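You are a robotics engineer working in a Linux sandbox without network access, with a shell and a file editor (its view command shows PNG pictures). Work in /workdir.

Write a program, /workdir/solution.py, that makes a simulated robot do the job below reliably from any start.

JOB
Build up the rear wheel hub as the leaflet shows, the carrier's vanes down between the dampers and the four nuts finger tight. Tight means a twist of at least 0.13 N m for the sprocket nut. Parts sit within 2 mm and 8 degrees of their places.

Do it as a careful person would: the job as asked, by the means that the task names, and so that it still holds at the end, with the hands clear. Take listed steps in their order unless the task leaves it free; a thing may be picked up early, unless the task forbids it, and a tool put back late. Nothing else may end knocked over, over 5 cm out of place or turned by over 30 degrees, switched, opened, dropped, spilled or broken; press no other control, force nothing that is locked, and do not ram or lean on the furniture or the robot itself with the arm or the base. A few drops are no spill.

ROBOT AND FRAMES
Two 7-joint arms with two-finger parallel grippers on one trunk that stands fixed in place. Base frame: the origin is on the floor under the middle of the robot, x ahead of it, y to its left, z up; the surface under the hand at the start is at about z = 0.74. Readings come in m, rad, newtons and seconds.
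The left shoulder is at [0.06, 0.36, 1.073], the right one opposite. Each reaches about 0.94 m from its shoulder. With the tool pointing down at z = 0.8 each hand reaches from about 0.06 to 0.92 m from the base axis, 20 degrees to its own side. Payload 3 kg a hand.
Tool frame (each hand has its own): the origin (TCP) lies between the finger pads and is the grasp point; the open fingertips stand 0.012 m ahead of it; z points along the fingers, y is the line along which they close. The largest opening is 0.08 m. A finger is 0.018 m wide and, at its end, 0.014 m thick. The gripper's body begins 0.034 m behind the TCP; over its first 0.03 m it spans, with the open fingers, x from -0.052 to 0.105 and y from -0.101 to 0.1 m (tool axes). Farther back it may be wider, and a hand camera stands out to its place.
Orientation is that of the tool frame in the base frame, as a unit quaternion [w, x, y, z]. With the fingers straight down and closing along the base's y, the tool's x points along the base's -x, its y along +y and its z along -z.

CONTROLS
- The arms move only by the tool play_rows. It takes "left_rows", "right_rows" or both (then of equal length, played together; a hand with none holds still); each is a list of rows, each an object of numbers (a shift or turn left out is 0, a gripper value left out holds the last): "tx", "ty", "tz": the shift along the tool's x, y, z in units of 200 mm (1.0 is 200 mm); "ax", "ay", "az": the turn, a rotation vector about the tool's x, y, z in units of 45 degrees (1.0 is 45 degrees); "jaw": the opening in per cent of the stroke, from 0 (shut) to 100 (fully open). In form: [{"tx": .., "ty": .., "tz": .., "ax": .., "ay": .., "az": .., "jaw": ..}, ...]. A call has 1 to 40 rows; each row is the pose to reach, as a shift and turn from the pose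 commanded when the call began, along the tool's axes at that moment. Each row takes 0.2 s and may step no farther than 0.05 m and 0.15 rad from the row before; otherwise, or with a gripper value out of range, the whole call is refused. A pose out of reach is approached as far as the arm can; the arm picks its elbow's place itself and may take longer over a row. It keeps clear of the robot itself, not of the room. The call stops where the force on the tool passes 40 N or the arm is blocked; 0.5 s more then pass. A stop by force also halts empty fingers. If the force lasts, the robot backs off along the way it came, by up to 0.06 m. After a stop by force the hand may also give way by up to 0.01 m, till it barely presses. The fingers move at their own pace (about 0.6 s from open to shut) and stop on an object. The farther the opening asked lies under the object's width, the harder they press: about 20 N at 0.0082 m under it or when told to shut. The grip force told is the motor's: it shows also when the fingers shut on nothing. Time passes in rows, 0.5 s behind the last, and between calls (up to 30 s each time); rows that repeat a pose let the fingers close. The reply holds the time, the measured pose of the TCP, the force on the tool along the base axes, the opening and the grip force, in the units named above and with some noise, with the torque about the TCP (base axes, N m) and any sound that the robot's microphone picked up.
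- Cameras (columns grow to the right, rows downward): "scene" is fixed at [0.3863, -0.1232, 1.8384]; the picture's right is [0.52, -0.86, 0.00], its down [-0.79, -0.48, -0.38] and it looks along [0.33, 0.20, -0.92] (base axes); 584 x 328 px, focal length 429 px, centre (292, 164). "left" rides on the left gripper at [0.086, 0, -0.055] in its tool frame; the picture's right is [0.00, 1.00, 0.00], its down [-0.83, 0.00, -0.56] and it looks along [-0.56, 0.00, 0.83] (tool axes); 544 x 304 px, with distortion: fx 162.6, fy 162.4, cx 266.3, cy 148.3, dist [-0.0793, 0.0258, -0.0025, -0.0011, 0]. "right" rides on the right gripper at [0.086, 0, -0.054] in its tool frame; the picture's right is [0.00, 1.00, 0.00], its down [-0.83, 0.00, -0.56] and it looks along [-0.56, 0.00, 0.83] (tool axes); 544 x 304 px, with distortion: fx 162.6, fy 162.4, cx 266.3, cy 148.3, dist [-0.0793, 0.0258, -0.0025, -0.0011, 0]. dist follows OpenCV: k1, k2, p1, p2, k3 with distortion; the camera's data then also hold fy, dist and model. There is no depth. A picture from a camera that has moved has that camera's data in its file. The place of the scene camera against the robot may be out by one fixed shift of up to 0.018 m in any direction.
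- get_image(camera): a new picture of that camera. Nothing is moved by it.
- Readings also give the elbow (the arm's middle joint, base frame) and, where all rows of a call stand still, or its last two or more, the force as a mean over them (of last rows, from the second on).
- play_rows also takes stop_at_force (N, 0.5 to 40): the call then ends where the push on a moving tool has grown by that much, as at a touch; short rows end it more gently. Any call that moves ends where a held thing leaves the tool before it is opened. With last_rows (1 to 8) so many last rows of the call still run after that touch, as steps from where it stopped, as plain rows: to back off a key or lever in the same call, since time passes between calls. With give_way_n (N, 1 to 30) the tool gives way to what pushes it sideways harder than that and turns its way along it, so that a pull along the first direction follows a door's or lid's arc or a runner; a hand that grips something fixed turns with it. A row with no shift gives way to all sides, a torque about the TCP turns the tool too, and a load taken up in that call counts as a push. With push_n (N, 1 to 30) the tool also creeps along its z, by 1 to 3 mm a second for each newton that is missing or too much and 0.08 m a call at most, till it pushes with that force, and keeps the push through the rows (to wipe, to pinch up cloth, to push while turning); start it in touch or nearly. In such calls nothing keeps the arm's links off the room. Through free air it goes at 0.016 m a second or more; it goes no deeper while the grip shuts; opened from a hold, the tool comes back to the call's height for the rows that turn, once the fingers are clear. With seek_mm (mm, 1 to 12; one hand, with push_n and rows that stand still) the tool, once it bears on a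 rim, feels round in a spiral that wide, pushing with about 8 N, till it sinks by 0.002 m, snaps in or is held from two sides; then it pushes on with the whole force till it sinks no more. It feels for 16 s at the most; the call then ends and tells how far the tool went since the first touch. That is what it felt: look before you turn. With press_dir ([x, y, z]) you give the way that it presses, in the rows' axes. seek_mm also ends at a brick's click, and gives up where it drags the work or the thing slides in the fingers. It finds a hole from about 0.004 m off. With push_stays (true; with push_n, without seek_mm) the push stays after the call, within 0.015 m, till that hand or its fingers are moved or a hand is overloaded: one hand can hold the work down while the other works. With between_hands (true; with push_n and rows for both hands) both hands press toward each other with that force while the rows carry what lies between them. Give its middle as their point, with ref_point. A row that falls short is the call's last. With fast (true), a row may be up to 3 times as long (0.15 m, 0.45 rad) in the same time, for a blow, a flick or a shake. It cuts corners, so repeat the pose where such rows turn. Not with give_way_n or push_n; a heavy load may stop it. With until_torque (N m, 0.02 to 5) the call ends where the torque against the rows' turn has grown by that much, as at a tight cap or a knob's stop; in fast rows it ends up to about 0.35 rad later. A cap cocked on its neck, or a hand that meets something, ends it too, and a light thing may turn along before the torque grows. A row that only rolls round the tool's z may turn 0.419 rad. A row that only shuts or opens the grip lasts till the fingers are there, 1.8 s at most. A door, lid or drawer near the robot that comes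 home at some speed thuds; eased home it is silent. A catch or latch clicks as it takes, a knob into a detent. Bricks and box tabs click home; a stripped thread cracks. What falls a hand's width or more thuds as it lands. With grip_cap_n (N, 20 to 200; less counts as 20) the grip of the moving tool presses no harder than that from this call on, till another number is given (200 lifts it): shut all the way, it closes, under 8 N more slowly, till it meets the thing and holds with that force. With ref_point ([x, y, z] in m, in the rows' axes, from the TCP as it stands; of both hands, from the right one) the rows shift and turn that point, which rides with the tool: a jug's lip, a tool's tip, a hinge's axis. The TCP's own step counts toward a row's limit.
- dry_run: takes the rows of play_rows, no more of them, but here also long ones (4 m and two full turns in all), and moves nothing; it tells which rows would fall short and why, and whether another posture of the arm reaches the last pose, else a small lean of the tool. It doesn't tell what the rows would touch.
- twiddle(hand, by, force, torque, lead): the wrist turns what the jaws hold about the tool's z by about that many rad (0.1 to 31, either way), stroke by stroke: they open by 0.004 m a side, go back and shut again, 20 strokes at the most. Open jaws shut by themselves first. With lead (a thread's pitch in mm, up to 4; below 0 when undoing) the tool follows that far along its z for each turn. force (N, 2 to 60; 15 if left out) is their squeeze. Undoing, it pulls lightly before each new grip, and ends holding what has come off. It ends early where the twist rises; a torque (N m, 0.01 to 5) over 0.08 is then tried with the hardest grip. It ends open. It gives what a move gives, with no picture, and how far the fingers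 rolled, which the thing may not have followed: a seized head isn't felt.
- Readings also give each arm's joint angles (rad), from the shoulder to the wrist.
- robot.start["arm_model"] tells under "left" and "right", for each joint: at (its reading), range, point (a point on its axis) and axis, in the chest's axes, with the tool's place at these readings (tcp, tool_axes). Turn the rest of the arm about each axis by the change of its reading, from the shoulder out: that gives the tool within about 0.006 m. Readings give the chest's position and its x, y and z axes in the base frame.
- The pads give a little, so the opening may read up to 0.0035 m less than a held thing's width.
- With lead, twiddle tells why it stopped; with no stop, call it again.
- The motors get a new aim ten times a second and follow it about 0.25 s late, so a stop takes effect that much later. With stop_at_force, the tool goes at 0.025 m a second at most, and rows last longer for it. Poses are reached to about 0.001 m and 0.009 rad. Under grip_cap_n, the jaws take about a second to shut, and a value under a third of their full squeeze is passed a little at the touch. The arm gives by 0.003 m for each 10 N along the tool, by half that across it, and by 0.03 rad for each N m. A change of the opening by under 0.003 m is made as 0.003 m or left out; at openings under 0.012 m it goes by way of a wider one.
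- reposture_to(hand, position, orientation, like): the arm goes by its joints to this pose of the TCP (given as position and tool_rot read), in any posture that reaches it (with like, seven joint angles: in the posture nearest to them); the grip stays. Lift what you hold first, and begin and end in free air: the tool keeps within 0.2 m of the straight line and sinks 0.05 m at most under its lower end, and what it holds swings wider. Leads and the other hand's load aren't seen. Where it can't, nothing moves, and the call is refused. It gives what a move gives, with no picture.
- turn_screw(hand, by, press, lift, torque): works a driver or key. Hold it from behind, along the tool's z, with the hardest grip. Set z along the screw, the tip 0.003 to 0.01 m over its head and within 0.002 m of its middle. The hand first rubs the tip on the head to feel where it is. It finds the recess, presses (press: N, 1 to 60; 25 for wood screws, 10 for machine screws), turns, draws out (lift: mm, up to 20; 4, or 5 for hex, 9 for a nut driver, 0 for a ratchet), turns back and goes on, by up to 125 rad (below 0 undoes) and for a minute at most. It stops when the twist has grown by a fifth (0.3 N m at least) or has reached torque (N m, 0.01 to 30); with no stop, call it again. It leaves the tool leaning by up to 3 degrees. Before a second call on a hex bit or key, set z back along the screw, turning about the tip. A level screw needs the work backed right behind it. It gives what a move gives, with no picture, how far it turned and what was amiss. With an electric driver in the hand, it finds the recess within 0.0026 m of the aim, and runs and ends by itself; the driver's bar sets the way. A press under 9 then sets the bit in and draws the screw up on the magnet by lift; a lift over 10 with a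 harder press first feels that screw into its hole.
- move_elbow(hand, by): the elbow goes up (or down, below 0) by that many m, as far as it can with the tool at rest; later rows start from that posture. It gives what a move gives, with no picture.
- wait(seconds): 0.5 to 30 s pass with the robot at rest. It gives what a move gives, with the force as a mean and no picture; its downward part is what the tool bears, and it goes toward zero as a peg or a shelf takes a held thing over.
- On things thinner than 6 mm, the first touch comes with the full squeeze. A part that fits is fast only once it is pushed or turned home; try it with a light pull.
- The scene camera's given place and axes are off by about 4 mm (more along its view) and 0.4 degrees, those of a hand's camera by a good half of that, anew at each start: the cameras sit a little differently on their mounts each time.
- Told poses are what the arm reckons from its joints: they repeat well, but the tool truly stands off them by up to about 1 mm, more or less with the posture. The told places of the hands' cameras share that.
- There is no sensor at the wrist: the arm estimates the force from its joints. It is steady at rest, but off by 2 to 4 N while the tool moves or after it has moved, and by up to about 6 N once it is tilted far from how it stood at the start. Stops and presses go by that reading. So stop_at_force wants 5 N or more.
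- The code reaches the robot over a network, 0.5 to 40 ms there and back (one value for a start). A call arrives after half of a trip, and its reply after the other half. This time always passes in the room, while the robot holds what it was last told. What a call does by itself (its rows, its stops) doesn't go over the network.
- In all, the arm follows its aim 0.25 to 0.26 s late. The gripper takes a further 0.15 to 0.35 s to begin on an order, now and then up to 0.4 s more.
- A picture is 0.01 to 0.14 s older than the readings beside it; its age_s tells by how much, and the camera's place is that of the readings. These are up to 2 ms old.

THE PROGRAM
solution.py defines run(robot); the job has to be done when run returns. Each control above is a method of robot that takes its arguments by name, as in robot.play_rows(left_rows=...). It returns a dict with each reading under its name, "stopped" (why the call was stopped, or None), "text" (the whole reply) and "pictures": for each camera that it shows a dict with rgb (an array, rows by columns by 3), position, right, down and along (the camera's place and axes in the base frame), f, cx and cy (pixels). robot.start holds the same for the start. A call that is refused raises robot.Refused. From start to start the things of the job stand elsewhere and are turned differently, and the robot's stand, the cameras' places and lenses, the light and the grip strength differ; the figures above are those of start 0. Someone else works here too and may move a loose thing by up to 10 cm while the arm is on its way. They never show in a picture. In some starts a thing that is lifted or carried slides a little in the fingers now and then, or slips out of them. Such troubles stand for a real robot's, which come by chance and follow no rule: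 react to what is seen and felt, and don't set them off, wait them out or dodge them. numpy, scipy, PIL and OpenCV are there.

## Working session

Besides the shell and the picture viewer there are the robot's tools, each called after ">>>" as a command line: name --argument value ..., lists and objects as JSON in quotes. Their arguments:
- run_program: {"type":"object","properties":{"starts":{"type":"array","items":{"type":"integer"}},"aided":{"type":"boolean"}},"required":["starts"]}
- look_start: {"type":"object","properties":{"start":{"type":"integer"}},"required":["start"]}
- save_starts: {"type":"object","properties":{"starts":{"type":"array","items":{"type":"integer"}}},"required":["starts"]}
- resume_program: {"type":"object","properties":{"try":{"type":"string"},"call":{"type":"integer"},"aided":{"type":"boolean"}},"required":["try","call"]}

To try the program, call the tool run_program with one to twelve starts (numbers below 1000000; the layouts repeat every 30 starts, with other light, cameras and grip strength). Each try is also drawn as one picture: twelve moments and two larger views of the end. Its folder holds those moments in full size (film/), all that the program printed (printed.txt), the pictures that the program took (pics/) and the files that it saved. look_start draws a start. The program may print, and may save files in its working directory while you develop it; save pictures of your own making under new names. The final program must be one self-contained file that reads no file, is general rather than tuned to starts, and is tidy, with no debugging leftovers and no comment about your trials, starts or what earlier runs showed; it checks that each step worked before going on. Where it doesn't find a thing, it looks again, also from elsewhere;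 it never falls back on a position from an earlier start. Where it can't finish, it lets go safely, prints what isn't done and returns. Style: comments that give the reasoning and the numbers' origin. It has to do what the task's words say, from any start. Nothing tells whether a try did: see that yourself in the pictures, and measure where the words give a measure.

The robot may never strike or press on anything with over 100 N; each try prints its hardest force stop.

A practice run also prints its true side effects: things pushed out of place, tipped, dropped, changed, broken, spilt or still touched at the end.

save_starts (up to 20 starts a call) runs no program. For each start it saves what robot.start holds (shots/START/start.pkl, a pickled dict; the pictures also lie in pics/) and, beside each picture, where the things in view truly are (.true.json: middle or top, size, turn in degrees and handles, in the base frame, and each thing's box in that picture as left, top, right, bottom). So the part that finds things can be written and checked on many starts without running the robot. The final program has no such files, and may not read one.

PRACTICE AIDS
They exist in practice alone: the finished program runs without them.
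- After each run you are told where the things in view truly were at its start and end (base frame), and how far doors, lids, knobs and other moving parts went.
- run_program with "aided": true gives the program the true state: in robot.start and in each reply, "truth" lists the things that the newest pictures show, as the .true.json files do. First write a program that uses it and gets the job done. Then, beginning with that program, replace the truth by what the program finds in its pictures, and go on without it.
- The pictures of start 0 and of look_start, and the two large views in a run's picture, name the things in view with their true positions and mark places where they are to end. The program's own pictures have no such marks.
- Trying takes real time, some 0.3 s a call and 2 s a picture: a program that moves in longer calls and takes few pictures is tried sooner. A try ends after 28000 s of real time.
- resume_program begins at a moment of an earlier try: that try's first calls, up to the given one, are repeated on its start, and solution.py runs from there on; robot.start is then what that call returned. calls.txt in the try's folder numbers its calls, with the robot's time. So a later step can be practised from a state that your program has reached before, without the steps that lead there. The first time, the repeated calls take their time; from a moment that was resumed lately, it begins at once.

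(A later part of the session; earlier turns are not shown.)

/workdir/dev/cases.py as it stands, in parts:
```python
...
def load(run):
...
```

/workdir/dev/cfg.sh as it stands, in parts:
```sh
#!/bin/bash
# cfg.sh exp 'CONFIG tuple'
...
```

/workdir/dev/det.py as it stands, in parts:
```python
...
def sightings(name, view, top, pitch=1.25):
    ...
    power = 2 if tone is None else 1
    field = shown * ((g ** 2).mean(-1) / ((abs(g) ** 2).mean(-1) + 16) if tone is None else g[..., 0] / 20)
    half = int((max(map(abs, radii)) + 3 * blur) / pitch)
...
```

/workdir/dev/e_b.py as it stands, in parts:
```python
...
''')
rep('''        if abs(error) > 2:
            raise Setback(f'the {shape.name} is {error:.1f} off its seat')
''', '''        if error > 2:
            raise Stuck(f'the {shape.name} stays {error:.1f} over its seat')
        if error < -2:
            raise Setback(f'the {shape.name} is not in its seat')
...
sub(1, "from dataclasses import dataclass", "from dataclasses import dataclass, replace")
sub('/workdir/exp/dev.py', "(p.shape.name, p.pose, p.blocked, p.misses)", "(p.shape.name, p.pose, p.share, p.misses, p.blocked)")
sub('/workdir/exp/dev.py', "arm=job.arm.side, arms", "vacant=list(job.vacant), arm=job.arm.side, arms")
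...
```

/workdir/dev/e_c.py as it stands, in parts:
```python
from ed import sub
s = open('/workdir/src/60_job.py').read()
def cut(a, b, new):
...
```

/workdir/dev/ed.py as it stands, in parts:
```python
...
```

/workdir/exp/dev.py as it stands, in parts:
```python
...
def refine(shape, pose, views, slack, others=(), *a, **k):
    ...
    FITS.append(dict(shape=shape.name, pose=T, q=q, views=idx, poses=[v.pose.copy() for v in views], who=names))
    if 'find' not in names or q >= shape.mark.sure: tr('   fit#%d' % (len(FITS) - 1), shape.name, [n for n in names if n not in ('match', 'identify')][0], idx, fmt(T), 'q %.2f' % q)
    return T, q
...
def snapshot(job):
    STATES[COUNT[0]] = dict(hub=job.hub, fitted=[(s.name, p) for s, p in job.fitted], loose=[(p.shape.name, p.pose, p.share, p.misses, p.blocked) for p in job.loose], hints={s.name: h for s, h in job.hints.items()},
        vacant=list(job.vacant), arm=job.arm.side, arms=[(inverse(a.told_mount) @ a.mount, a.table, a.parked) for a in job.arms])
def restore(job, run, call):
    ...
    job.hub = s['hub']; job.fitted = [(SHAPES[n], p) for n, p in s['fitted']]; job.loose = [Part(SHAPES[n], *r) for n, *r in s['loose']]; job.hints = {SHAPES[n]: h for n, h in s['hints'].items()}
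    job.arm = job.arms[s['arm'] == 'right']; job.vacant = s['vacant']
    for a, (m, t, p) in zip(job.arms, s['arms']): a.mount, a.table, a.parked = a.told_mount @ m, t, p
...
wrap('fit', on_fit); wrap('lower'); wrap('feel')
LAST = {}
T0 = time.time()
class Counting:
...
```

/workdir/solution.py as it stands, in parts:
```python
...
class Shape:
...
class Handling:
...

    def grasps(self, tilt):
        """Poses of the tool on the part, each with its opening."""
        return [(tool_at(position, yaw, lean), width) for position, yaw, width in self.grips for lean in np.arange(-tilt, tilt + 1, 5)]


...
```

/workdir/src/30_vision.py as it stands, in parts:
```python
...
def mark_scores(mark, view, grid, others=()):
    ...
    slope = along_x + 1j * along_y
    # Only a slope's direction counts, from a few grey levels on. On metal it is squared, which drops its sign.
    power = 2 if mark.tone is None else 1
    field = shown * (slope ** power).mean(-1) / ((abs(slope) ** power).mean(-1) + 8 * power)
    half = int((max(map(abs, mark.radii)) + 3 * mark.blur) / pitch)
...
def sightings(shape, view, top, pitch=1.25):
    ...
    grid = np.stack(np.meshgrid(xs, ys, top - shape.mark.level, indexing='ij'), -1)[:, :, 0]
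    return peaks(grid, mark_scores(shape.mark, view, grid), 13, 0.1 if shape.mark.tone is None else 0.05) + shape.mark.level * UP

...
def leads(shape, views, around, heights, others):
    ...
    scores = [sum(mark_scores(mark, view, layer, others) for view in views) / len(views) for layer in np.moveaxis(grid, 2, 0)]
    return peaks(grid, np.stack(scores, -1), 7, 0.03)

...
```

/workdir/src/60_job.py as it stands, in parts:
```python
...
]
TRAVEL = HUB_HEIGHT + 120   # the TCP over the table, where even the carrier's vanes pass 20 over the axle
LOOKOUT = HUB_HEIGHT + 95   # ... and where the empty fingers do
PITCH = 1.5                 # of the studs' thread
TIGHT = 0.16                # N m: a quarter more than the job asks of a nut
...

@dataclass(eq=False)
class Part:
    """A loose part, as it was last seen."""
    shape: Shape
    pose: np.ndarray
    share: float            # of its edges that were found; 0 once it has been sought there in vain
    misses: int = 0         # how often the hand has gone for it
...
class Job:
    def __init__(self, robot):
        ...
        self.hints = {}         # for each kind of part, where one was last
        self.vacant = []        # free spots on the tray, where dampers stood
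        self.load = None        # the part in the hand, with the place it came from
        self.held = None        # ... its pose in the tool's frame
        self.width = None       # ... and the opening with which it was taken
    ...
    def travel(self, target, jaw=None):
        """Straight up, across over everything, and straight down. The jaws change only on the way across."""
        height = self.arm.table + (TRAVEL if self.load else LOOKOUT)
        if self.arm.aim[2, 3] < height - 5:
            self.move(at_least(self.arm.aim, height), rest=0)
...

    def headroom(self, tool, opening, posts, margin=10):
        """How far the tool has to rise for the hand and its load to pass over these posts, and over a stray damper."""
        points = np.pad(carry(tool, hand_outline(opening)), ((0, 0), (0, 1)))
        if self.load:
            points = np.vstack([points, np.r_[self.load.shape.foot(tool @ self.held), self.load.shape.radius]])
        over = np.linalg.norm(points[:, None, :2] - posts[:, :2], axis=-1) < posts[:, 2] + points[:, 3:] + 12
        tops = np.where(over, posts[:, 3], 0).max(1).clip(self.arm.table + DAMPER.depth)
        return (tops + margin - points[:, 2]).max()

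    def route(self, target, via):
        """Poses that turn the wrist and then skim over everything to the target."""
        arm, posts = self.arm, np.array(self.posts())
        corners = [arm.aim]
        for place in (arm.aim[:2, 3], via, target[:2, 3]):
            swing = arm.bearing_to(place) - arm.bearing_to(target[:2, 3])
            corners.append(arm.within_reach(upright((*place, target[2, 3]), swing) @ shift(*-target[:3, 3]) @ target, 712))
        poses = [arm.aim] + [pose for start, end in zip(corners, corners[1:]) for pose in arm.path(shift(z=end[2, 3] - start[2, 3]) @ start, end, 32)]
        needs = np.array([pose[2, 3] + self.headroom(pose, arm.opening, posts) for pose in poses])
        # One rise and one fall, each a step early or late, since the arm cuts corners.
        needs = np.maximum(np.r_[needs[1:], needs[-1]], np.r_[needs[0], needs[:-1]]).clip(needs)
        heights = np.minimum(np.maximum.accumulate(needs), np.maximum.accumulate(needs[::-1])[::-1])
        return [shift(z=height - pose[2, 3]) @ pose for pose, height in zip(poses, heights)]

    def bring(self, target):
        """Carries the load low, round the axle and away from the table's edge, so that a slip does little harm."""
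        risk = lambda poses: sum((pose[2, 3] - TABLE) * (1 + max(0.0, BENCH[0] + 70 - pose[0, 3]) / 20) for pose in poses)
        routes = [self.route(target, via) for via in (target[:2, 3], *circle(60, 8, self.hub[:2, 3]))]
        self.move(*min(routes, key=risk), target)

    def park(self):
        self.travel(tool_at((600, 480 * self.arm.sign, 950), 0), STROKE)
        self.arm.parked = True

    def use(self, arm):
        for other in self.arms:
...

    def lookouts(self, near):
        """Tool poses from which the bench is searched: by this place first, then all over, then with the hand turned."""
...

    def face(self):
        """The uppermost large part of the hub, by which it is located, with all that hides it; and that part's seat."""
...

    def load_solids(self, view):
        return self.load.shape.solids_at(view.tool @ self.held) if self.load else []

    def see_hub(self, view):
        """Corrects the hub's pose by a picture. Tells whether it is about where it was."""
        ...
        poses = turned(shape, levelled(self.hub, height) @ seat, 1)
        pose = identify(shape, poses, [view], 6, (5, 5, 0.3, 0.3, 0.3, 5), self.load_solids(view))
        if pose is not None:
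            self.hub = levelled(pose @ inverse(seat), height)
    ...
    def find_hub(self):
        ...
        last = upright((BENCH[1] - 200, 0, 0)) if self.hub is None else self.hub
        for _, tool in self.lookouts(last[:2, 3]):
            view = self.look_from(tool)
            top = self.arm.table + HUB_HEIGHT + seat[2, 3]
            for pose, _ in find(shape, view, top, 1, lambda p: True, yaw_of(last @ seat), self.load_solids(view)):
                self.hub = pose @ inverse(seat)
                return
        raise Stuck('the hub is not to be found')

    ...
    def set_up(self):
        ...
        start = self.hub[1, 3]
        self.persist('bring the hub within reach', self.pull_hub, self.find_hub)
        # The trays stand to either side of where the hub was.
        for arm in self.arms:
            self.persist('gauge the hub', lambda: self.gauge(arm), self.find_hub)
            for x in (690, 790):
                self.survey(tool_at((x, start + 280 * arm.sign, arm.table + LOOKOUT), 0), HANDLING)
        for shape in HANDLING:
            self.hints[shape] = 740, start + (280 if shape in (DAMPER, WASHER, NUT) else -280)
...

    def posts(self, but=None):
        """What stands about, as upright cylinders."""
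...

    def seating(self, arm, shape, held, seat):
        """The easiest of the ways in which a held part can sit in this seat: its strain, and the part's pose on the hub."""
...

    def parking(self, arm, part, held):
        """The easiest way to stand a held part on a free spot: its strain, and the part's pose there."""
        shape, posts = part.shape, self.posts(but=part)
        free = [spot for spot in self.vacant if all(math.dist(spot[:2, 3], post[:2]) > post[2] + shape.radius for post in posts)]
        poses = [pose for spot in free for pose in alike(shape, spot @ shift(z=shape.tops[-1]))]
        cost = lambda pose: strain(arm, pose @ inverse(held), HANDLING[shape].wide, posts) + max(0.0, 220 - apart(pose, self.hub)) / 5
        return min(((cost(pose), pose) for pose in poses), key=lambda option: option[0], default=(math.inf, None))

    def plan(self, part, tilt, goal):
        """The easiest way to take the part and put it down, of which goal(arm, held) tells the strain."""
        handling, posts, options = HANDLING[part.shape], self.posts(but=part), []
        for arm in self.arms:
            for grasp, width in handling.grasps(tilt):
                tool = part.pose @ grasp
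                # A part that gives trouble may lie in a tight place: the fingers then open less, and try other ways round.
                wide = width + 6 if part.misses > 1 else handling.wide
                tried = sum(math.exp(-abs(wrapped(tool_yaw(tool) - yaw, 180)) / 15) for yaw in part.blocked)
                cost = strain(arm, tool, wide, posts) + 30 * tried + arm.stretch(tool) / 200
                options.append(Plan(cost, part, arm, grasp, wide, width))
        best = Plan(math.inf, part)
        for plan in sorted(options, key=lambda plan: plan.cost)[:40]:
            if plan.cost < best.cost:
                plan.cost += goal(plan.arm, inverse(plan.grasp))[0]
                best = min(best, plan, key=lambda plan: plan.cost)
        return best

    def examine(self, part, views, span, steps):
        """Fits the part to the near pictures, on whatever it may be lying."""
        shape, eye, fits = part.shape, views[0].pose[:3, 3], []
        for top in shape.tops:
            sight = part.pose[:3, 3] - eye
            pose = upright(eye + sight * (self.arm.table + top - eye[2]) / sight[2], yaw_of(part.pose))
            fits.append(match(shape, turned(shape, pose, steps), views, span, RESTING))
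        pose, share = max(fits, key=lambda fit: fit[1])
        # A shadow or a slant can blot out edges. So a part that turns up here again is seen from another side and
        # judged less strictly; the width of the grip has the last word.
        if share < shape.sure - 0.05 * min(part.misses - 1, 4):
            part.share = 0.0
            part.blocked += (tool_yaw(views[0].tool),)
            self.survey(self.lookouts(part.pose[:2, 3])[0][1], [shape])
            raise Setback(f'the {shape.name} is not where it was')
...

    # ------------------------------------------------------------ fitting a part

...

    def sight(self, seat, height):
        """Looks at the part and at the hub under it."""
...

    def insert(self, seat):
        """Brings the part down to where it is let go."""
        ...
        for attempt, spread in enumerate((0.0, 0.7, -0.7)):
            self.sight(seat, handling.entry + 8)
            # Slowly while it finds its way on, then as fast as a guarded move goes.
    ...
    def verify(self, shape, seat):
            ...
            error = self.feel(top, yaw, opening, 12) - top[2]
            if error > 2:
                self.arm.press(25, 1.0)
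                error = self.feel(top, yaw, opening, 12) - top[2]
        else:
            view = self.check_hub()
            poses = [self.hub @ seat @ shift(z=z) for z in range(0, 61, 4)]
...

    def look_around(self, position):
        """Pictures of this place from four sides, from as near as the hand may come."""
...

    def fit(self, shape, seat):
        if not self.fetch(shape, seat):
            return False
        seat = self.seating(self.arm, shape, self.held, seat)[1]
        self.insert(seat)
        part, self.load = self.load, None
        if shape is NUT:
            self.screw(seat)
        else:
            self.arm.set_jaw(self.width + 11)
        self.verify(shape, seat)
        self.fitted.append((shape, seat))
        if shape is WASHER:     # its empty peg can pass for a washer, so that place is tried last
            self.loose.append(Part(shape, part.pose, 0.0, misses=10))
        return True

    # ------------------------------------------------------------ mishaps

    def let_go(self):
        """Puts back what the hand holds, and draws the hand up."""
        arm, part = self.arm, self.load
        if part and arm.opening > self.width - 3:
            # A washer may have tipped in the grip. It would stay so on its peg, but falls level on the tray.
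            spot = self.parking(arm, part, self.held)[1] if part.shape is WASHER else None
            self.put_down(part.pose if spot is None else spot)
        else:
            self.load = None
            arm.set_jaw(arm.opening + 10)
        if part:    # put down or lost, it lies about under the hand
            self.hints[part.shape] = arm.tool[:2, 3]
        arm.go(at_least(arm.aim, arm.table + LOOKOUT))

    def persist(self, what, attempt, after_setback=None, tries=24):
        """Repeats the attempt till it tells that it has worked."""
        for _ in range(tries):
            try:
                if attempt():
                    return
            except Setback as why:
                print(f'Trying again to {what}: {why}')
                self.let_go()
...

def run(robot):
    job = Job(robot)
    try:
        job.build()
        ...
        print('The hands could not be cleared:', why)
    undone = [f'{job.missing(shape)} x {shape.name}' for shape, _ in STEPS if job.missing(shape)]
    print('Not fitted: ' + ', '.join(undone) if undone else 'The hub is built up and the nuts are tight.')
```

```bash
cd /workdir/dev && python - <<'EOF'
from ed import sub
sub(3, '''    # Only a slope's direction counts, from a few grey levels on. On metal it is squared, which drops its sign.
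''', '''    # Steep slopes all count alike. On metal a slope is squared, which drops its sign.
''')
sub(3, ".mean(-1) + 8 * power)", ".mean(-1) + 16)")
sub(3, "13, 0.1 if shape.mark.tone is None else 0.05)", "13, 0.07)")
sub(3, "np.stack(scores, -1), 7, 0.03)", "np.stack(scores, -1), 7, 0.02)")

# ---------------- grips
sub(5, '''        return [(tool_at(position, yaw, lean), width) for position, yaw, width in self.grips for lean in np.arange(-tilt, tilt + 1, 5)]
''', '''        return [(tool_at(position, yaw, lean), width, 0.0) for position, yaw, width in self.grips for lean in np.arange(-self.tilt, self.tilt + 1, 5)]

    def rough_grasps(self, shape, pose):
        """The same for a part that lies anyhow. The fingers close on a level line, and square the part as they do."""
        lines = [((x, y, max(z - TIP, -shape.depth / 2)), heading(yaw + 90), width) for (x, y, z), yaw, width in self.grips]
        lines += [((0, 0, -shape.depth / 2), side * UP, shape.depth) for side in (1, -1)]
        grasps = []
        for tips, across, width in lines:
            x, y, z = pose[:3, :3] @ across
            skew = math.degrees(math.asin(min(abs(z), 1)))
            if skew < (12 if shape.large else 35):
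                grasps += [(inverse(pose) @ tool_at(carry(pose, tips), math.degrees(math.atan2(-x, y)), lean) @ shift(z=-TIP - short),
                            width, skew / 3 + short) for lean in range(-20, 41, 10) for short in (0, 5, 10)]
        return grasps
''')
sub(5, '''    def grasps(self, tilt):
        """Poses of the tool on the part, each with its opening."""
''', '''    def grasps(self):
        """Poses of the tool on the part, each with its opening and with what is against it."""
''')

s = open('/workdir/src/60_job.py').read()
def between(a, b, new):
    global s
    i = s.index(a); j = s.index(b, i) if b else len(s)
    s = s[:i] + new + s[j:]
def rep(a, b):
    global s
    assert a in s, a
    s = s.replace(a, b, 1)

rep('''TRAVEL = HUB_HEIGHT + 120   # the TCP over the table, where even the carrier's vanes pass 20 over the axle
LOOKOUT = HUB_HEIGHT + 95   # ... and where the empty fingers do
''', '''LOOKOUT = HUB_HEIGHT + 95   # the TCP over the table, where the empty fingers pass 20 over the axle
SPOTS = [(x, y) for x in (650, 800) for y in (-450, -270, -90, 90, 270, 450)]   # from these the whole bench is seen
''')
between('    share: float            # of its edges that were found;', '\n\n@dataclass(eq=False)\nclass Plan', '''    share: float = 1.0      # of its edges that were found
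    misses: int = 0         # how often the hand has gone for it
    blocked: tuple = ()     # the hand's yaws at which the fingers met something or got no hold
    laid: bool = False      # whether the hand has put it there
''')
rep('''        self.vacant = []        # free spots on the tray, where dampers stood
        self.load = None        # the part in the hand, with the place it came from
''', '''        self.decoys = []        # (shape, position) where something else has passed for such a part
        self.vacant = []        # (shape, pose) where parts stood, and one can be put down
        self.stray = None       # a part that has gone astray, with the place where it was lost
        self.load = None        # the part in the hand, with the place it came from
''')
rep('''        height = self.arm.table + (TRAVEL if self.load else LOOKOUT)
''', '''        height = self.arm.table + LOOKOUT + (self.stray.shape.radius if self.stray else 0)
''')
rep('''        """Straight up, across over everything, and straight down. The jaws change only on the way across."""''',
    '''        """The empty hand goes straight up, across over everything, and straight down. The jaws change on the way across."""''')
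between('    def headroom(', '    def park(', '''    def headroom(self, tool, opening, posts, margin=10):
        """How far the tool has to rise for the hand and its load to pass over these posts, and over any unseen damper."""
        points = np.pad(carry(tool, hand_outline(opening)), ((0, 0), (0, 1)))
        if self.load:
            points = np.vstack([points, np.r_[self.load.shape.foot(tool @ self.held), self.load.shape.radius]])
        over = np.linalg.norm(points[:, None, :2] - posts[:, :2], axis=-1) < posts[:, 2] + points[:, 3:] + 9
        tops = np.where(over, posts[:, 3], 0).max(1).clip(self.arm.table + DAMPER.depth)
        return (tops + margin - points[:, 2]).max()

    def route(self, start, end, vias):
        """Poses that turn the wrist at the start, and then skim over everything to the end."""
        arm, posts = self.arm, np.array(self.posts(but=self.load))
        corners = [shift(z=end[2, 3] - start[2, 3]) @ start]
        for place in (start[:2, 3], *vias):
            swing = arm.bearing_to(place) - arm.bearing_to(end[:2, 3])
            corners.append(arm.within_reach(upright((*place, end[2, 3]), swing) @ shift(*-end[:3, 3]) @ end, 712))
        poses = corners[:1] + [pose for leg in zip(corners, corners[1:] + [end]) for pose in arm.path(*leg, 32)]
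        # There is one rise and one fall, a step early and a step late, since the arm cuts corners.
        needs = maximum_filter([pose[2, 3] + self.headroom(pose, arm.opening, posts) for pose in poses], 3)
        heights = np.minimum(np.maximum.accumulate(needs), np.maximum.accumulate(needs[::-1])[::-1])
        return [shift(z=height - pose[2, 3]) @ pose for pose, height in zip(poses, heights)]

    def bring(self, target):
        """Carries the load low, round the axle and away from the table's edge, so that a slip does little harm."""
        inward = apart(target, self.hub) < apart(self.arm.aim, self.hub)
        far, near = (self.arm.aim, target) if inward else (target, self.arm.aim)
        x, y, _ = near[:3, 3] - self.hub[:3, 3]
        ring = [point for point in circle(53, 12, self.hub[:2, 3], math.degrees(math.atan2(y, x)))]
        arcs = [[ring[side * k] for k in range(count, 0, -1)] for side in (1, -1) for count in range(1, 6)]
        risk = lambda poses: sum((pose[2, 3] - TABLE) ** 2 * (1 + max(0.0, BENCH[0] + 70 - pose[0, 3]) / 20) for pose in poses)
        poses = min((self.route(far, near, vias) for vias in [[], *arcs]), key=risk)
        self.move(*poses[::1 if inward else -1], target)

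''')
between('    def lookouts(', '    def face(', '''    def look_from(self, place, yaw=0):
        self.use(self.nearer_arm(place))
        self.travel(self.arm.within_reach(tool_at((*place, self.arm.table + LOOKOUT), yaw)), STROKE)
        return self.arm.look()

    def free_seats(self, shape):
        seats = next(seats for kind, seats in STEPS if kind is shape)
        return [seat for seat in seats if not any(kind is shape and apart(seat, pose) < 5 for kind, pose in self.fitted)]

    def known(self, shape):
        return [part for part in self.loose if part.shape is shape]

    def unseen(self, shape):
        """Whether fewer loose parts of this kind are known than there must be."""
        return len(self.known(shape)) < len(self.free_seats(shape))

    def is_decoy(self, shape, position):
        return any(kind is shape and math.dist(position[:2], place[:2]) < 8 for kind, place in self.decoys)

    def survey(self, near, shapes):
        """Notes the loose parts of these kinds that stand level about this place."""
        view = self.look_from((np.clip(near[0] - 20, 620, 790), np.clip(near[1], -500, 500)))
        bulk = [carry_solid(self.hub, block(circle(HUB.radius, 16), -HUB_HEIGHT, 0))]
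        for shape in sorted(shapes, key=lambda shape: -shape.radius):
            # Details of a larger part can pass for a small one. Only the sprocket has room under it.
            taken = [(self.hub, 90)] + [(part.pose, part.shape.radius + 4) for part in self.loose
                                        if shape.radius + 2 < part.shape.radius < SPROCKET.radius]
            allowed = lambda p: (all(math.dist(p[:2], pose[:2, 3]) > room for pose, room in taken)
                                 and not view.hidden(p[None], bulk)[0] and not self.is_decoy(shape, p))
            for pose, share in find(shape, view, self.arm.table + shape.tops[0], len(self.free_seats(shape)) + 1, allowed):
                same = [part for part in self.known(shape) if apart(part.pose, pose) < max(shape.radius, 15)]
                if not same:
                    self.loose.append(Part(shape, pose, share))
                elif share > same[0].share:
                    same[0].pose, same[0].share = pose, share

    def candidates(self, shape):
        """The likeliest loose parts of this kind."""
        if not self.known(shape):
            self.survey(self.hints[shape], [shape])
        if not self.known(shape):
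            self.stray = Part(shape, upright((*self.hints[shape], self.arm.table + shape.depth)))
            raise Setback(f'no {shape.name} is in sight')
        promise = lambda part: part.share - 0.15 * part.misses - math.dist(part.pose[:2, 3], self.hints[shape]) / 1000
        return sorted(self.known(shape), key=promise)[-len(self.free_seats(shape)):]

''')
rep('''        for _, tool in self.lookouts(last[:2, 3]):
            view = self.look_from(tool)
            top = self.arm.table + HUB_HEIGHT + seat[2, 3]
            for pose, _ in find(shape, view, top, 1, lambda p: True, yaw_of(last @ seat), self.load_solids(view)):
                self.hub = pose @ inverse(seat)
                return
''', '''        for yaw in (0, 50, -50):
            for place in [last[:2, 3] - (20, 0), *sorted(SPOTS, key=lambda spot: math.dist(spot, last[:2, 3]))]:
                view = self.look_from(place, yaw)
                for pose, _ in find(shape, view, self.arm.table + HUB_HEIGHT + seat[2, 3], 1, lambda p: True, yaw_of(last @ seat)):
                    self.hub = pose @ inverse(seat)
                    return
''')
rep('''    def load_solids(self, view):
        return self.load.shape.solids_at(view.tool @ self.held) if self.load else []

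''', '')
rep('''        pose = identify(shape, poses, [view], 6, (5, 5, 0.3, 0.3, 0.3, 5), self.load_solids(view))
''', '''        load = self.load.shape.solids_at(view.tool @ self.held) if self.load else []
        pose = identify(shape, poses, [view], 6, (5, 5, 0.3, 0.3, 0.3, 5), load)
''')
rep('''self.pull_hub, self.find_hub)''', '''self.pull_hub)''')
rep('''lambda: self.gauge(arm), self.find_hub)
            for x in (690, 790):
                self.survey(tool_at((x, start + 280 * arm.sign, arm.table + LOOKOUT), 0), HANDLING)
''', '''lambda: self.gauge(arm))
            for x in (710, 810):
                self.survey((x, start + 280 * arm.sign), HANDLING)
''')
between('    def posts(', '    def seating(', '''    def standing(self, but=None):
        """All that is known to stand about, as (shape, pose)."""
        return [(shape, self.hub @ seat) for shape, seat in self.fitted] + [(part.shape, part.pose) for part in self.loose if part is not but]

    def posts(self, but=None):
        return [post for shape, pose in self.standing(but) for post in shape.posts_at(pose)]

''')
between('    def parking(', '    # ------------------------------------------------------------ fitting a part', '''    def parking(self, arm, part, held):
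        """The easiest way to stand a held part on a free spot: its strain, and the tool's pose there.

        A part that is held on its side is turned up as far as the hand can lean, and then falls on its face.
        """
        shape, posts, options = part.shape, self.posts(but=part), []
        # A large part needs its own place, and the sprocket's stand suits no other.
        spots = [(kind, pose) for kind, pose in self.vacant if (kind is shape or not shape.large and kind is not SPROCKET)
                 and all(math.dist(pose[:2, 3], post[:2]) > post[2] + 0.7 * shape.radius for post in posts)]
        spots.sort(key=lambda spot: apart(spot[1], part.pose) + 3 * max(0.0, 220 - apart(spot[1], self.hub)))
        level = wrapped(math.degrees(math.atan2(-held[0, 2], -held[2, 2])) - 10, 180) + 10
        for lean in {np.clip(level, *limits) for limits in ((-10, 25), (-20, 35), (-40, 45))}:
            for kind, pose in spots[:2]:
                for yaw in range(0, 360, 15):
                    tool = tool_at((0, 0, 0), yaw_of(pose) + yaw, lean)
                    tool = shift(*kind.foot(pose) - shape.foot(tool @ held)) @ tool
                    askew = min(lean_of(tool @ held), 180 - lean_of(tool @ held))
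                    options.append((strain(arm, tool, HANDLING[shape].wide, posts) + askew / 3 + max(0.0, askew - 40), tool))
        return min(options, key=lambda option: option[0], default=(math.inf, None))

    def plan(self, part, grasps, goal):
        """The easiest way to take the part and put it down, of which goal(arm, held) tells the strain."""
        posts, options = self.posts(but=part), []
        for arm in self.arms:
            for grasp, width, against in grasps:
                tool = part.pose @ grasp
                # A part that gives trouble may lie in a tight place: the fingers then open less, and try other ways round.
                wide = min(width + 8 if part.misses % 3 == 2 else STROKE, HANDLING[part.shape].wide)
                tried = sum(math.exp(-abs(wrapped(tool_yaw(tool) - yaw, 180)) / 15) for yaw in part.blocked)
                cost = strain(arm, tool, wide, posts) + against + 30 * tried + arm.stretch(tool) / 200
                options.append(Plan(cost, part, arm, grasp, wide, width))
        best = Plan(math.inf, part)
        for plan in sorted(options, key=lambda plan: plan.cost)[:120]:
            if plan.cost < best.cost:
                plan.cost += goal(plan.arm, inverse(plan.grasp))[0]
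                best = min(best, plan, key=lambda plan: plan.cost)
        return best

    def examine(self, part, views, span, steps):
        """Fits the part to the near pictures, on whatever it may be lying."""
        shape, eye, fits = part.shape, views[0].pose[:3, 3], []
        for top in shape.tops:
            sight = part.pose[:3, 3] - eye
            pose = upright(eye + sight * (self.arm.table + top - eye[2]) / sight[2], yaw_of(part.pose))
            fits.append(match(shape, turned(shape, pose, steps), views, span, RESTING))
        pose, share = max(fits, key=lambda fit: fit[1])
        if share < shape.sure:
            self.loose.remove(part)
            self.decoys.append((shape, part.pose[:3, 3]))
            self.survey(part.pose[:2, 3], [shape])
            if self.unseen(shape):
                self.stray = part
            raise Setback(f'the {shape.name} is not where it was')
        part.pose = levelled(pose)

    def grip(self, plan, deeper, slack):
        """Lowers the fingers round the part and shuts them. The opening has to be within slack of the plan's."""
        part, arm, tool = plan.part, plan.arm, plan.part.pose @ plan.grasp
        name, blocked = part.shape.name, part.blocked
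        part.blocked += (tool_yaw(tool),)
        # A tray's rim, or the table under a flat part, lets the fingertips down less far.
        short = self.lower(shift(z=-deeper) @ tool)
        if short - deeper > HANDLING[part.shape].spare:
            raise Setback(f'the fingers met something by the {name}')
        if short > 1.5:
            self.move(shift(z=0.5) @ arm.aim, free=False)
        arm.set_jaw(0)
        if not max(plan.width - 1.5 - slack, 1) < arm.opening < plan.width + slack:
            raise Setback(f'the grip on the {name} is {arm.opening:.1f} wide')
        # The fingers centre the part between them; along the pads it stays where it was.
        miss = (inverse(arm.tool) @ tool)[:3, 3]
        part.blocked, self.hints[part.shape] = blocked, part.pose[:2, 3]
        self.load, self.held, self.width = part, shift(miss[0], 0, miss[2]) @ inverse(plan.grasp), arm.opening

    def take(self, plan):
        """Takes a part that stands level. Tells whether it was seen to sit in the fingers as planned."""
        part, arm, grasp = plan.part, plan.arm, plan.grasp
        part.misses += 1
        self.use(arm)
        # From a little beyond, the camera looks down more steeply, so an error in height tells less on the place.
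        tool = part.pose @ grasp
        spots = [shift(*beyond * heading(tool_yaw(tool)) + over * UP) @ tool for beyond, over in ((40, 45), (20, 60), (0, 80))]
        self.travel(next((spot for spot in spots if strain(arm, spot, STROKE, self.posts()) < plan.cost + 3), spots[-1]), STROKE)
        views = [arm.look()]
        self.examine(part, views, 12, 2)
        self.move(shift(z=25) @ part.pose @ grasp, jaw=plan.wide, rest=2)
        views.append(arm.look())
        self.examine(part, views, 3, 0)
        self.grip(plan, 0, 1.5)
        self.loose.remove(part)
        if part.shape is not WASHER:    # a washer would not lie level on its peg again
            self.vacant.append((part.shape, part.pose))
        seen = self.see_load(arm.look(), lifted=False)
        self.move(shift(z=20) @ arm.aim, pace=10, rest=0)
        return seen

    def put_down(self):
        """Stands the load on a free spot, and returns it."""
        part, arm = self.load, self.arm
        cost, tool = self.parking(arm, part, self.held)
        if cost == math.inf:
            tool = part.pose @ inverse(self.held)
        self.bring(shift(z=12) @ tool)
        self.lower(shift(z=-4) @ tool)
        self.load, pose = None, levelled(arm.tool @ self.held)
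        arm.set_jaw(arm.opening + 12)
        return Part(part.shape, pose, laid=True)

    def fetch(self, shape, seat):
        """Takes a part so that it can go into the seat."""
        goal = lambda arm, held: self.seating(arm, shape, held, seat)
        # Those next to the hub go first, since it grows into the hand's way.
        rank = lambda plan: plan.cost + 10 * plan.part.misses + min(apart(plan.part.pose, self.hub), 220) / 5
        plan = min((self.plan(part, HANDLING[shape].grasps(), goal) for part in self.candidates(shape)), key=rank)
        if plan.cost == math.inf or plan.part.misses > 3:
            self.loose.remove(plan.part)
            self.stray, plan.part.misses = plan.part, 6
            raise Setback(f'the {shape.name} lies awkwardly')
        if shape.large:     # it will hide most of the hub
            self.use(plan.arm)
            self.check_hub(tool_yaw(self.hub @ goal(plan.arm, inverse(plan.grasp))[1] @ plan.grasp))
        # A washer can hang aslant on its peg, and would then spring out of the fingers at the stud.
        if not self.take(plan) and shape is WASHER and not plan.part.laid:
            raise Setback('the washer is not level in the fingers')

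''')
between('    def sight(', '    def insert(', '''    def sight(self):
        """Looks at the part and at the hub under it."""
        view = self.arm.look()
        self.see_load(view)
        if not self.load.shape.large and not self.see_hub(view):
            raise Setback('the hub is not seen clearly')

''')
rep("self.sight(seat, handling.entry + 8)", "self.sight()")
rep('''        if error > 2:
            raise Stuck(f'the {shape.name} stays {error:.1f} over its seat')
        if error < -2:
            raise Setback(f'the {shape.name} is not in its seat')
''', '''        if abs(error) > 2:
            raise Setback(f'the {shape.name} is not in its seat')
        self.fitted.append((shape, seat))
        self.stray = None
''')
between('    def look_around(', '\n\ndef run(', '''    def fit(self, shape, seat):
        self.fetch(shape, seat)
        seat = self.seating(self.arm, shape, self.held, seat)[1]
        self.insert(seat)
        origin = self.load.pose
        self.load, self.stray = None, Part(shape, self.hub @ seat)      # till it is found to sit there
        if shape is NUT:
            self.screw(seat)
        else:
            self.arm.set_jaw(self.width + 11)
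        self.verify(shape, seat)
        if shape is WASHER:     # its empty peg can pass for one
            self.decoys.append((shape, origin[:3, 3]))

    # ------------------------------------------------------------ mishaps

    def look_around(self, shape, place):
        """Pictures of this place from four sides, from as near as a stray part of this kind lets the hand come."""
        self.use(self.nearer_arm(place))
        arm, posts, views = self.arm, np.array(self.posts()), []
        for angle in (90, 0, -90, -180):
            tool = arm.within_reach(tool_at((*place[:2], TABLE), arm.bearing_to(place) + arm.sign * angle))
            self.travel(arm.within_reach(shift(z=self.headroom(tool, STROKE, posts, 15 + 1.2 * shape.radius)) @ tool), STROKE)
            views.append(arm.look())
        return views

    def locate(self, shape, place):
        """The pose of a stray part of this kind within 100 of this place, or None."""
        near = [(kind, pose) for kind, pose in self.standing() if math.dist(pose[:2, 3], place[:2]) < 170 + kind.radius]
        others = [solid for kind, pose in near for solid in kind.solids_at(pose)]
        bulk = [carry_solid(self.hub, block(circle(HUB.radius - 8, 12), -23, 0))]
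        heights = self.arm.table + shape.depth / 2, self.arm.table + (145 if any(kind is HUB for kind, _ in near) else 45)
        views = self.look_around(shape, place)
        middles = [middle for middle in leads(shape, views, place, heights, bulk)
                   if all(kind.large or math.dist(middle, kind.middle(pose)) > 0.7 * kind.radius for kind, pose in near)]
        merit = lambda pose, share: share - 0.1 * self.is_decoy(shape, pose[:3, 3]) * (not self.stray.misses)
        fits = sorted((match_tumbled(shape, middle, views, others) for middle in middles[:6]), key=lambda fit: -merit(*fit))
        # Pictures from right over a find show it more clearly.
        for pose, share in fits[:2]:
            if share > 0.3:
                pose, share = match_tumbled(shape, shape.middle(pose), self.look_around(shape, shape.middle(pose)), others)
                if merit(pose, share) > shape.sure - 0.1:
                    return pose
        return None

    def retrieve(self):
        """Finds the stray part, first where it was lost and then all over the bench, and makes it ready to be taken."""
        part, shape = self.stray, self.stray.shape
        lost = shape.middle(part.pose)[:2]
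        for place in [lost, *sorted(SPOTS, key=lambda spot: math.dist(spot, lost))]:
            pose = self.locate(shape, place)
            if pose is not None:
                break
            if not self.unseen(shape):
                self.stray = None
                return
        else:
            raise Stuck(f'the {shape.name} is not to be found')
        part.pose, level = pose, lean_of(pose) < 8
        for seat in self.free_seats(shape):     # it may have fallen right into one
            if level and shape is not NUT and math.dist(pose[:3, 3], (self.hub @ seat)[:3, 3]) < 3:
                seat = min(alike(shape, seat), key=lambda seat: abs(wrapped(yaw_of(self.hub @ seat) - yaw_of(pose))))
                self.travel(tool_at(pose[:3, 3] + 60 * UP, self.arm.bearing_to(pose[:2, 3])))
                return self.verify(shape, seat)
        if level and part.misses < 4 and any(abs(pose[2, 3] - self.arm.table - top) < 2.5 for top in shape.tops):
            self.loose.append(replace(part, pose=levelled(pose)))
            self.stray = None
            return
        plan = self.plan(part, HANDLING[shape].rough_grasps(shape, pose), lambda arm, held: self.parking(arm, part, held))
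        if plan.cost == math.inf:
            raise Stuck(f'the {shape.name} lies where the hand cannot take it')
        part.misses += 1
        self.use(plan.arm)
        self.travel(shift(z=30) @ pose @ plan.grasp, plan.wide)
        self.grip(plan, 6, 5)
        self.stray = None
        self.stray = self.put_down()

    def let_go(self):
        """Puts down what the hand holds, and draws the hand up."""
        arm = self.arm
        try:
            if self.load and arm.opening > self.width - 3:
                self.loose.append(self.put_down())
        finally:
            if self.load:
                self.load, self.stray = None, Part(self.load.shape, arm.tool @ self.held)
            arm.set_jaw(arm.opening + 10)
            arm.go(at_least(arm.aim, arm.table + LOOKOUT))

    def persist(self, what, attempt, tries=40):
        """Repeats the attempt till it tells that all is done. After a setback things are put in order first."""
        upset = False
        for _ in range(tries):
            try:
                if upset:
                    self.let_go()
                    if self.stray:
                        self.retrieve()
                    upset = bool(self.stray)
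                    if not upset:
                        self.check_hub()
                elif attempt():
                    return
            except Setback as why:
                print(f'Trying again to {what}: {why}')
                upset = True
        raise Stuck(f'could not {what}')

    def fit_next(self, shape):
        """Fills one seat. Tells whether all of this kind are filled."""
        for seat in self.free_seats(shape)[:1]:
            self.fit(shape, seat)
        return not self.free_seats(shape)

    def build(self):
        self.set_up()
        for shape, _ in STEPS:
            self.persist(f'fit a {shape.name}', lambda: self.fit_next(shape))

    def finish(self):
        if self.load:
            self.let_go()
        self.use(self.arm)
        self.park()
''')
rep('''    undone = [f'{job.missing(shape)} x {shape.name}' for shape, _ in STEPS if job.missing(shape)]''',
    '''    undone = [f'{len(job.free_seats(shape))} x {shape.name}' for shape, _ in STEPS if job.free_seats(shape)]''')
open('/workdir/src/60_job.py', 'w').write(s)
EOF
cd /workdir && python - <<'EOF'
s = open('exp/dev.py').read()
s = s.replace("vacant=list(job.vacant), arm=", "vacant2=[(s.name, p) for s, p in job.vacant], decoys=[(s.name, p) for s, p in job.decoys], arm=")
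s = s.replace("job.vacant = s['vacant']", "job.vacant = [(SHAPES[n], p) for n, p in s['vacant2']] if 'vacant2' in s else [(DAMPER, p @ shift(z=24)) for p in s['vacant']]; job.decoys = [(SHAPES[n], p) for n, p in s.get('decoys', [])]; job.loose = [p for p in job.loose if p.share]")
s = s.replace("if 'find' not in names or q >= shape.mark.sure:", "if ('find' not in names or q >= shape.mark.sure) and 'match_tumbled' not in names:")
s = s.replace("LAST = {}\n", '''_tumbled = match_tumbled
def match_tumbled(shape, middle, views, others):
    T, q = _tumbled(shape, middle, views, others)
    FITS.append(dict(shape=shape.name, pose=T, q=q, views=[v.index for v in views], poses=[v.pose.copy() for v in views], who=['tumbled']))
    tr('   fit#%d' % (len(FITS) - 1), shape.name, 'tumbled', views[0].index, np.round(middle), '->', np.round(shape.middle(T), 1), 'lean %.0f q %.2f' % (lean_of(T), q))
    return T, q
_plan = Job.plan
def plan(self, part, grasps, goal):
    p = _plan(self, part, grasps, goal)
    if self.stray and p.cost < math.inf:
        t = part.pose @ p.grasp; tr('   rough plan cost %.1f' % p.cost, p.arm.side, np.round(t[:3, 3]), 'yaw %.0f lean %.0f width %.1f wide %.0f' % (tool_yaw(t), lean_of(t @ DOWN), p.width, p.wide))
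    return p
Job.plan = plan
LAST = {}
''')
open('exp/dev.py', 'w').write(s)
EOF
cat > exp/slips.py <<'EOF'


def body_(robot):
    """Opens the fingers at a chosen distance from the seat on the way there, and lets the program recover."""
    run, call, drops, upto = CONFIG
    job = Job(robot)
    if run: restore(job, run, call)
    else: job.set_up()
    bring = job.bring
    def dropping(target):
        name = job.load.shape.name
        if sys._getframe(1).f_code.co_name != 'insert' or not drops.get(name): return bring(target)
        where = drops[name].pop(0)
        if where is None: return bring(target)
        got = []; mv = job.move; job.move = lambda *p, **k: got.extend(p); bring(target); job.move = mv
        far = [apart(p, target) for p in got]
        n = next(i for i, d in enumerate(far) if d <= where + 1e-6)
        last = got[n].copy()
        if n and far[n - 1] > far[n]:
            last[:3, 3] += (where - far[n]) / (far[n - 1] - far[n]) * (got[n - 1][:3, 3] - got[n][:3, 3])
        job.move(*got[:n], last, *([target] if where == 0 else []))
        at = job.load.shape.middle(job.arm.tool @ job.held)
        job.arm.set_jaw(job.width + 6); job.arm.set_jaw(0)
        raise Setback('DROP %s at %s' % (where, np.round(at)))
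    job.bring = dropping
    for shape, _ in STEPS:
        if job.free_seats(shape):
            job.persist(f'fit a {shape.name}', lambda: job.fit_next(shape), 80)
        if shape.name == upto: break
    job.finish()
EOF
dev/cfg.sh slips "'037_start67', 155, dict(damper=[170, 0, None, 30, None, 60, None, 15, None, 100]), 'damper'"; python -m pyflakes solution.py 2>/dev/null | head
```

```text
1686 solution.py
```

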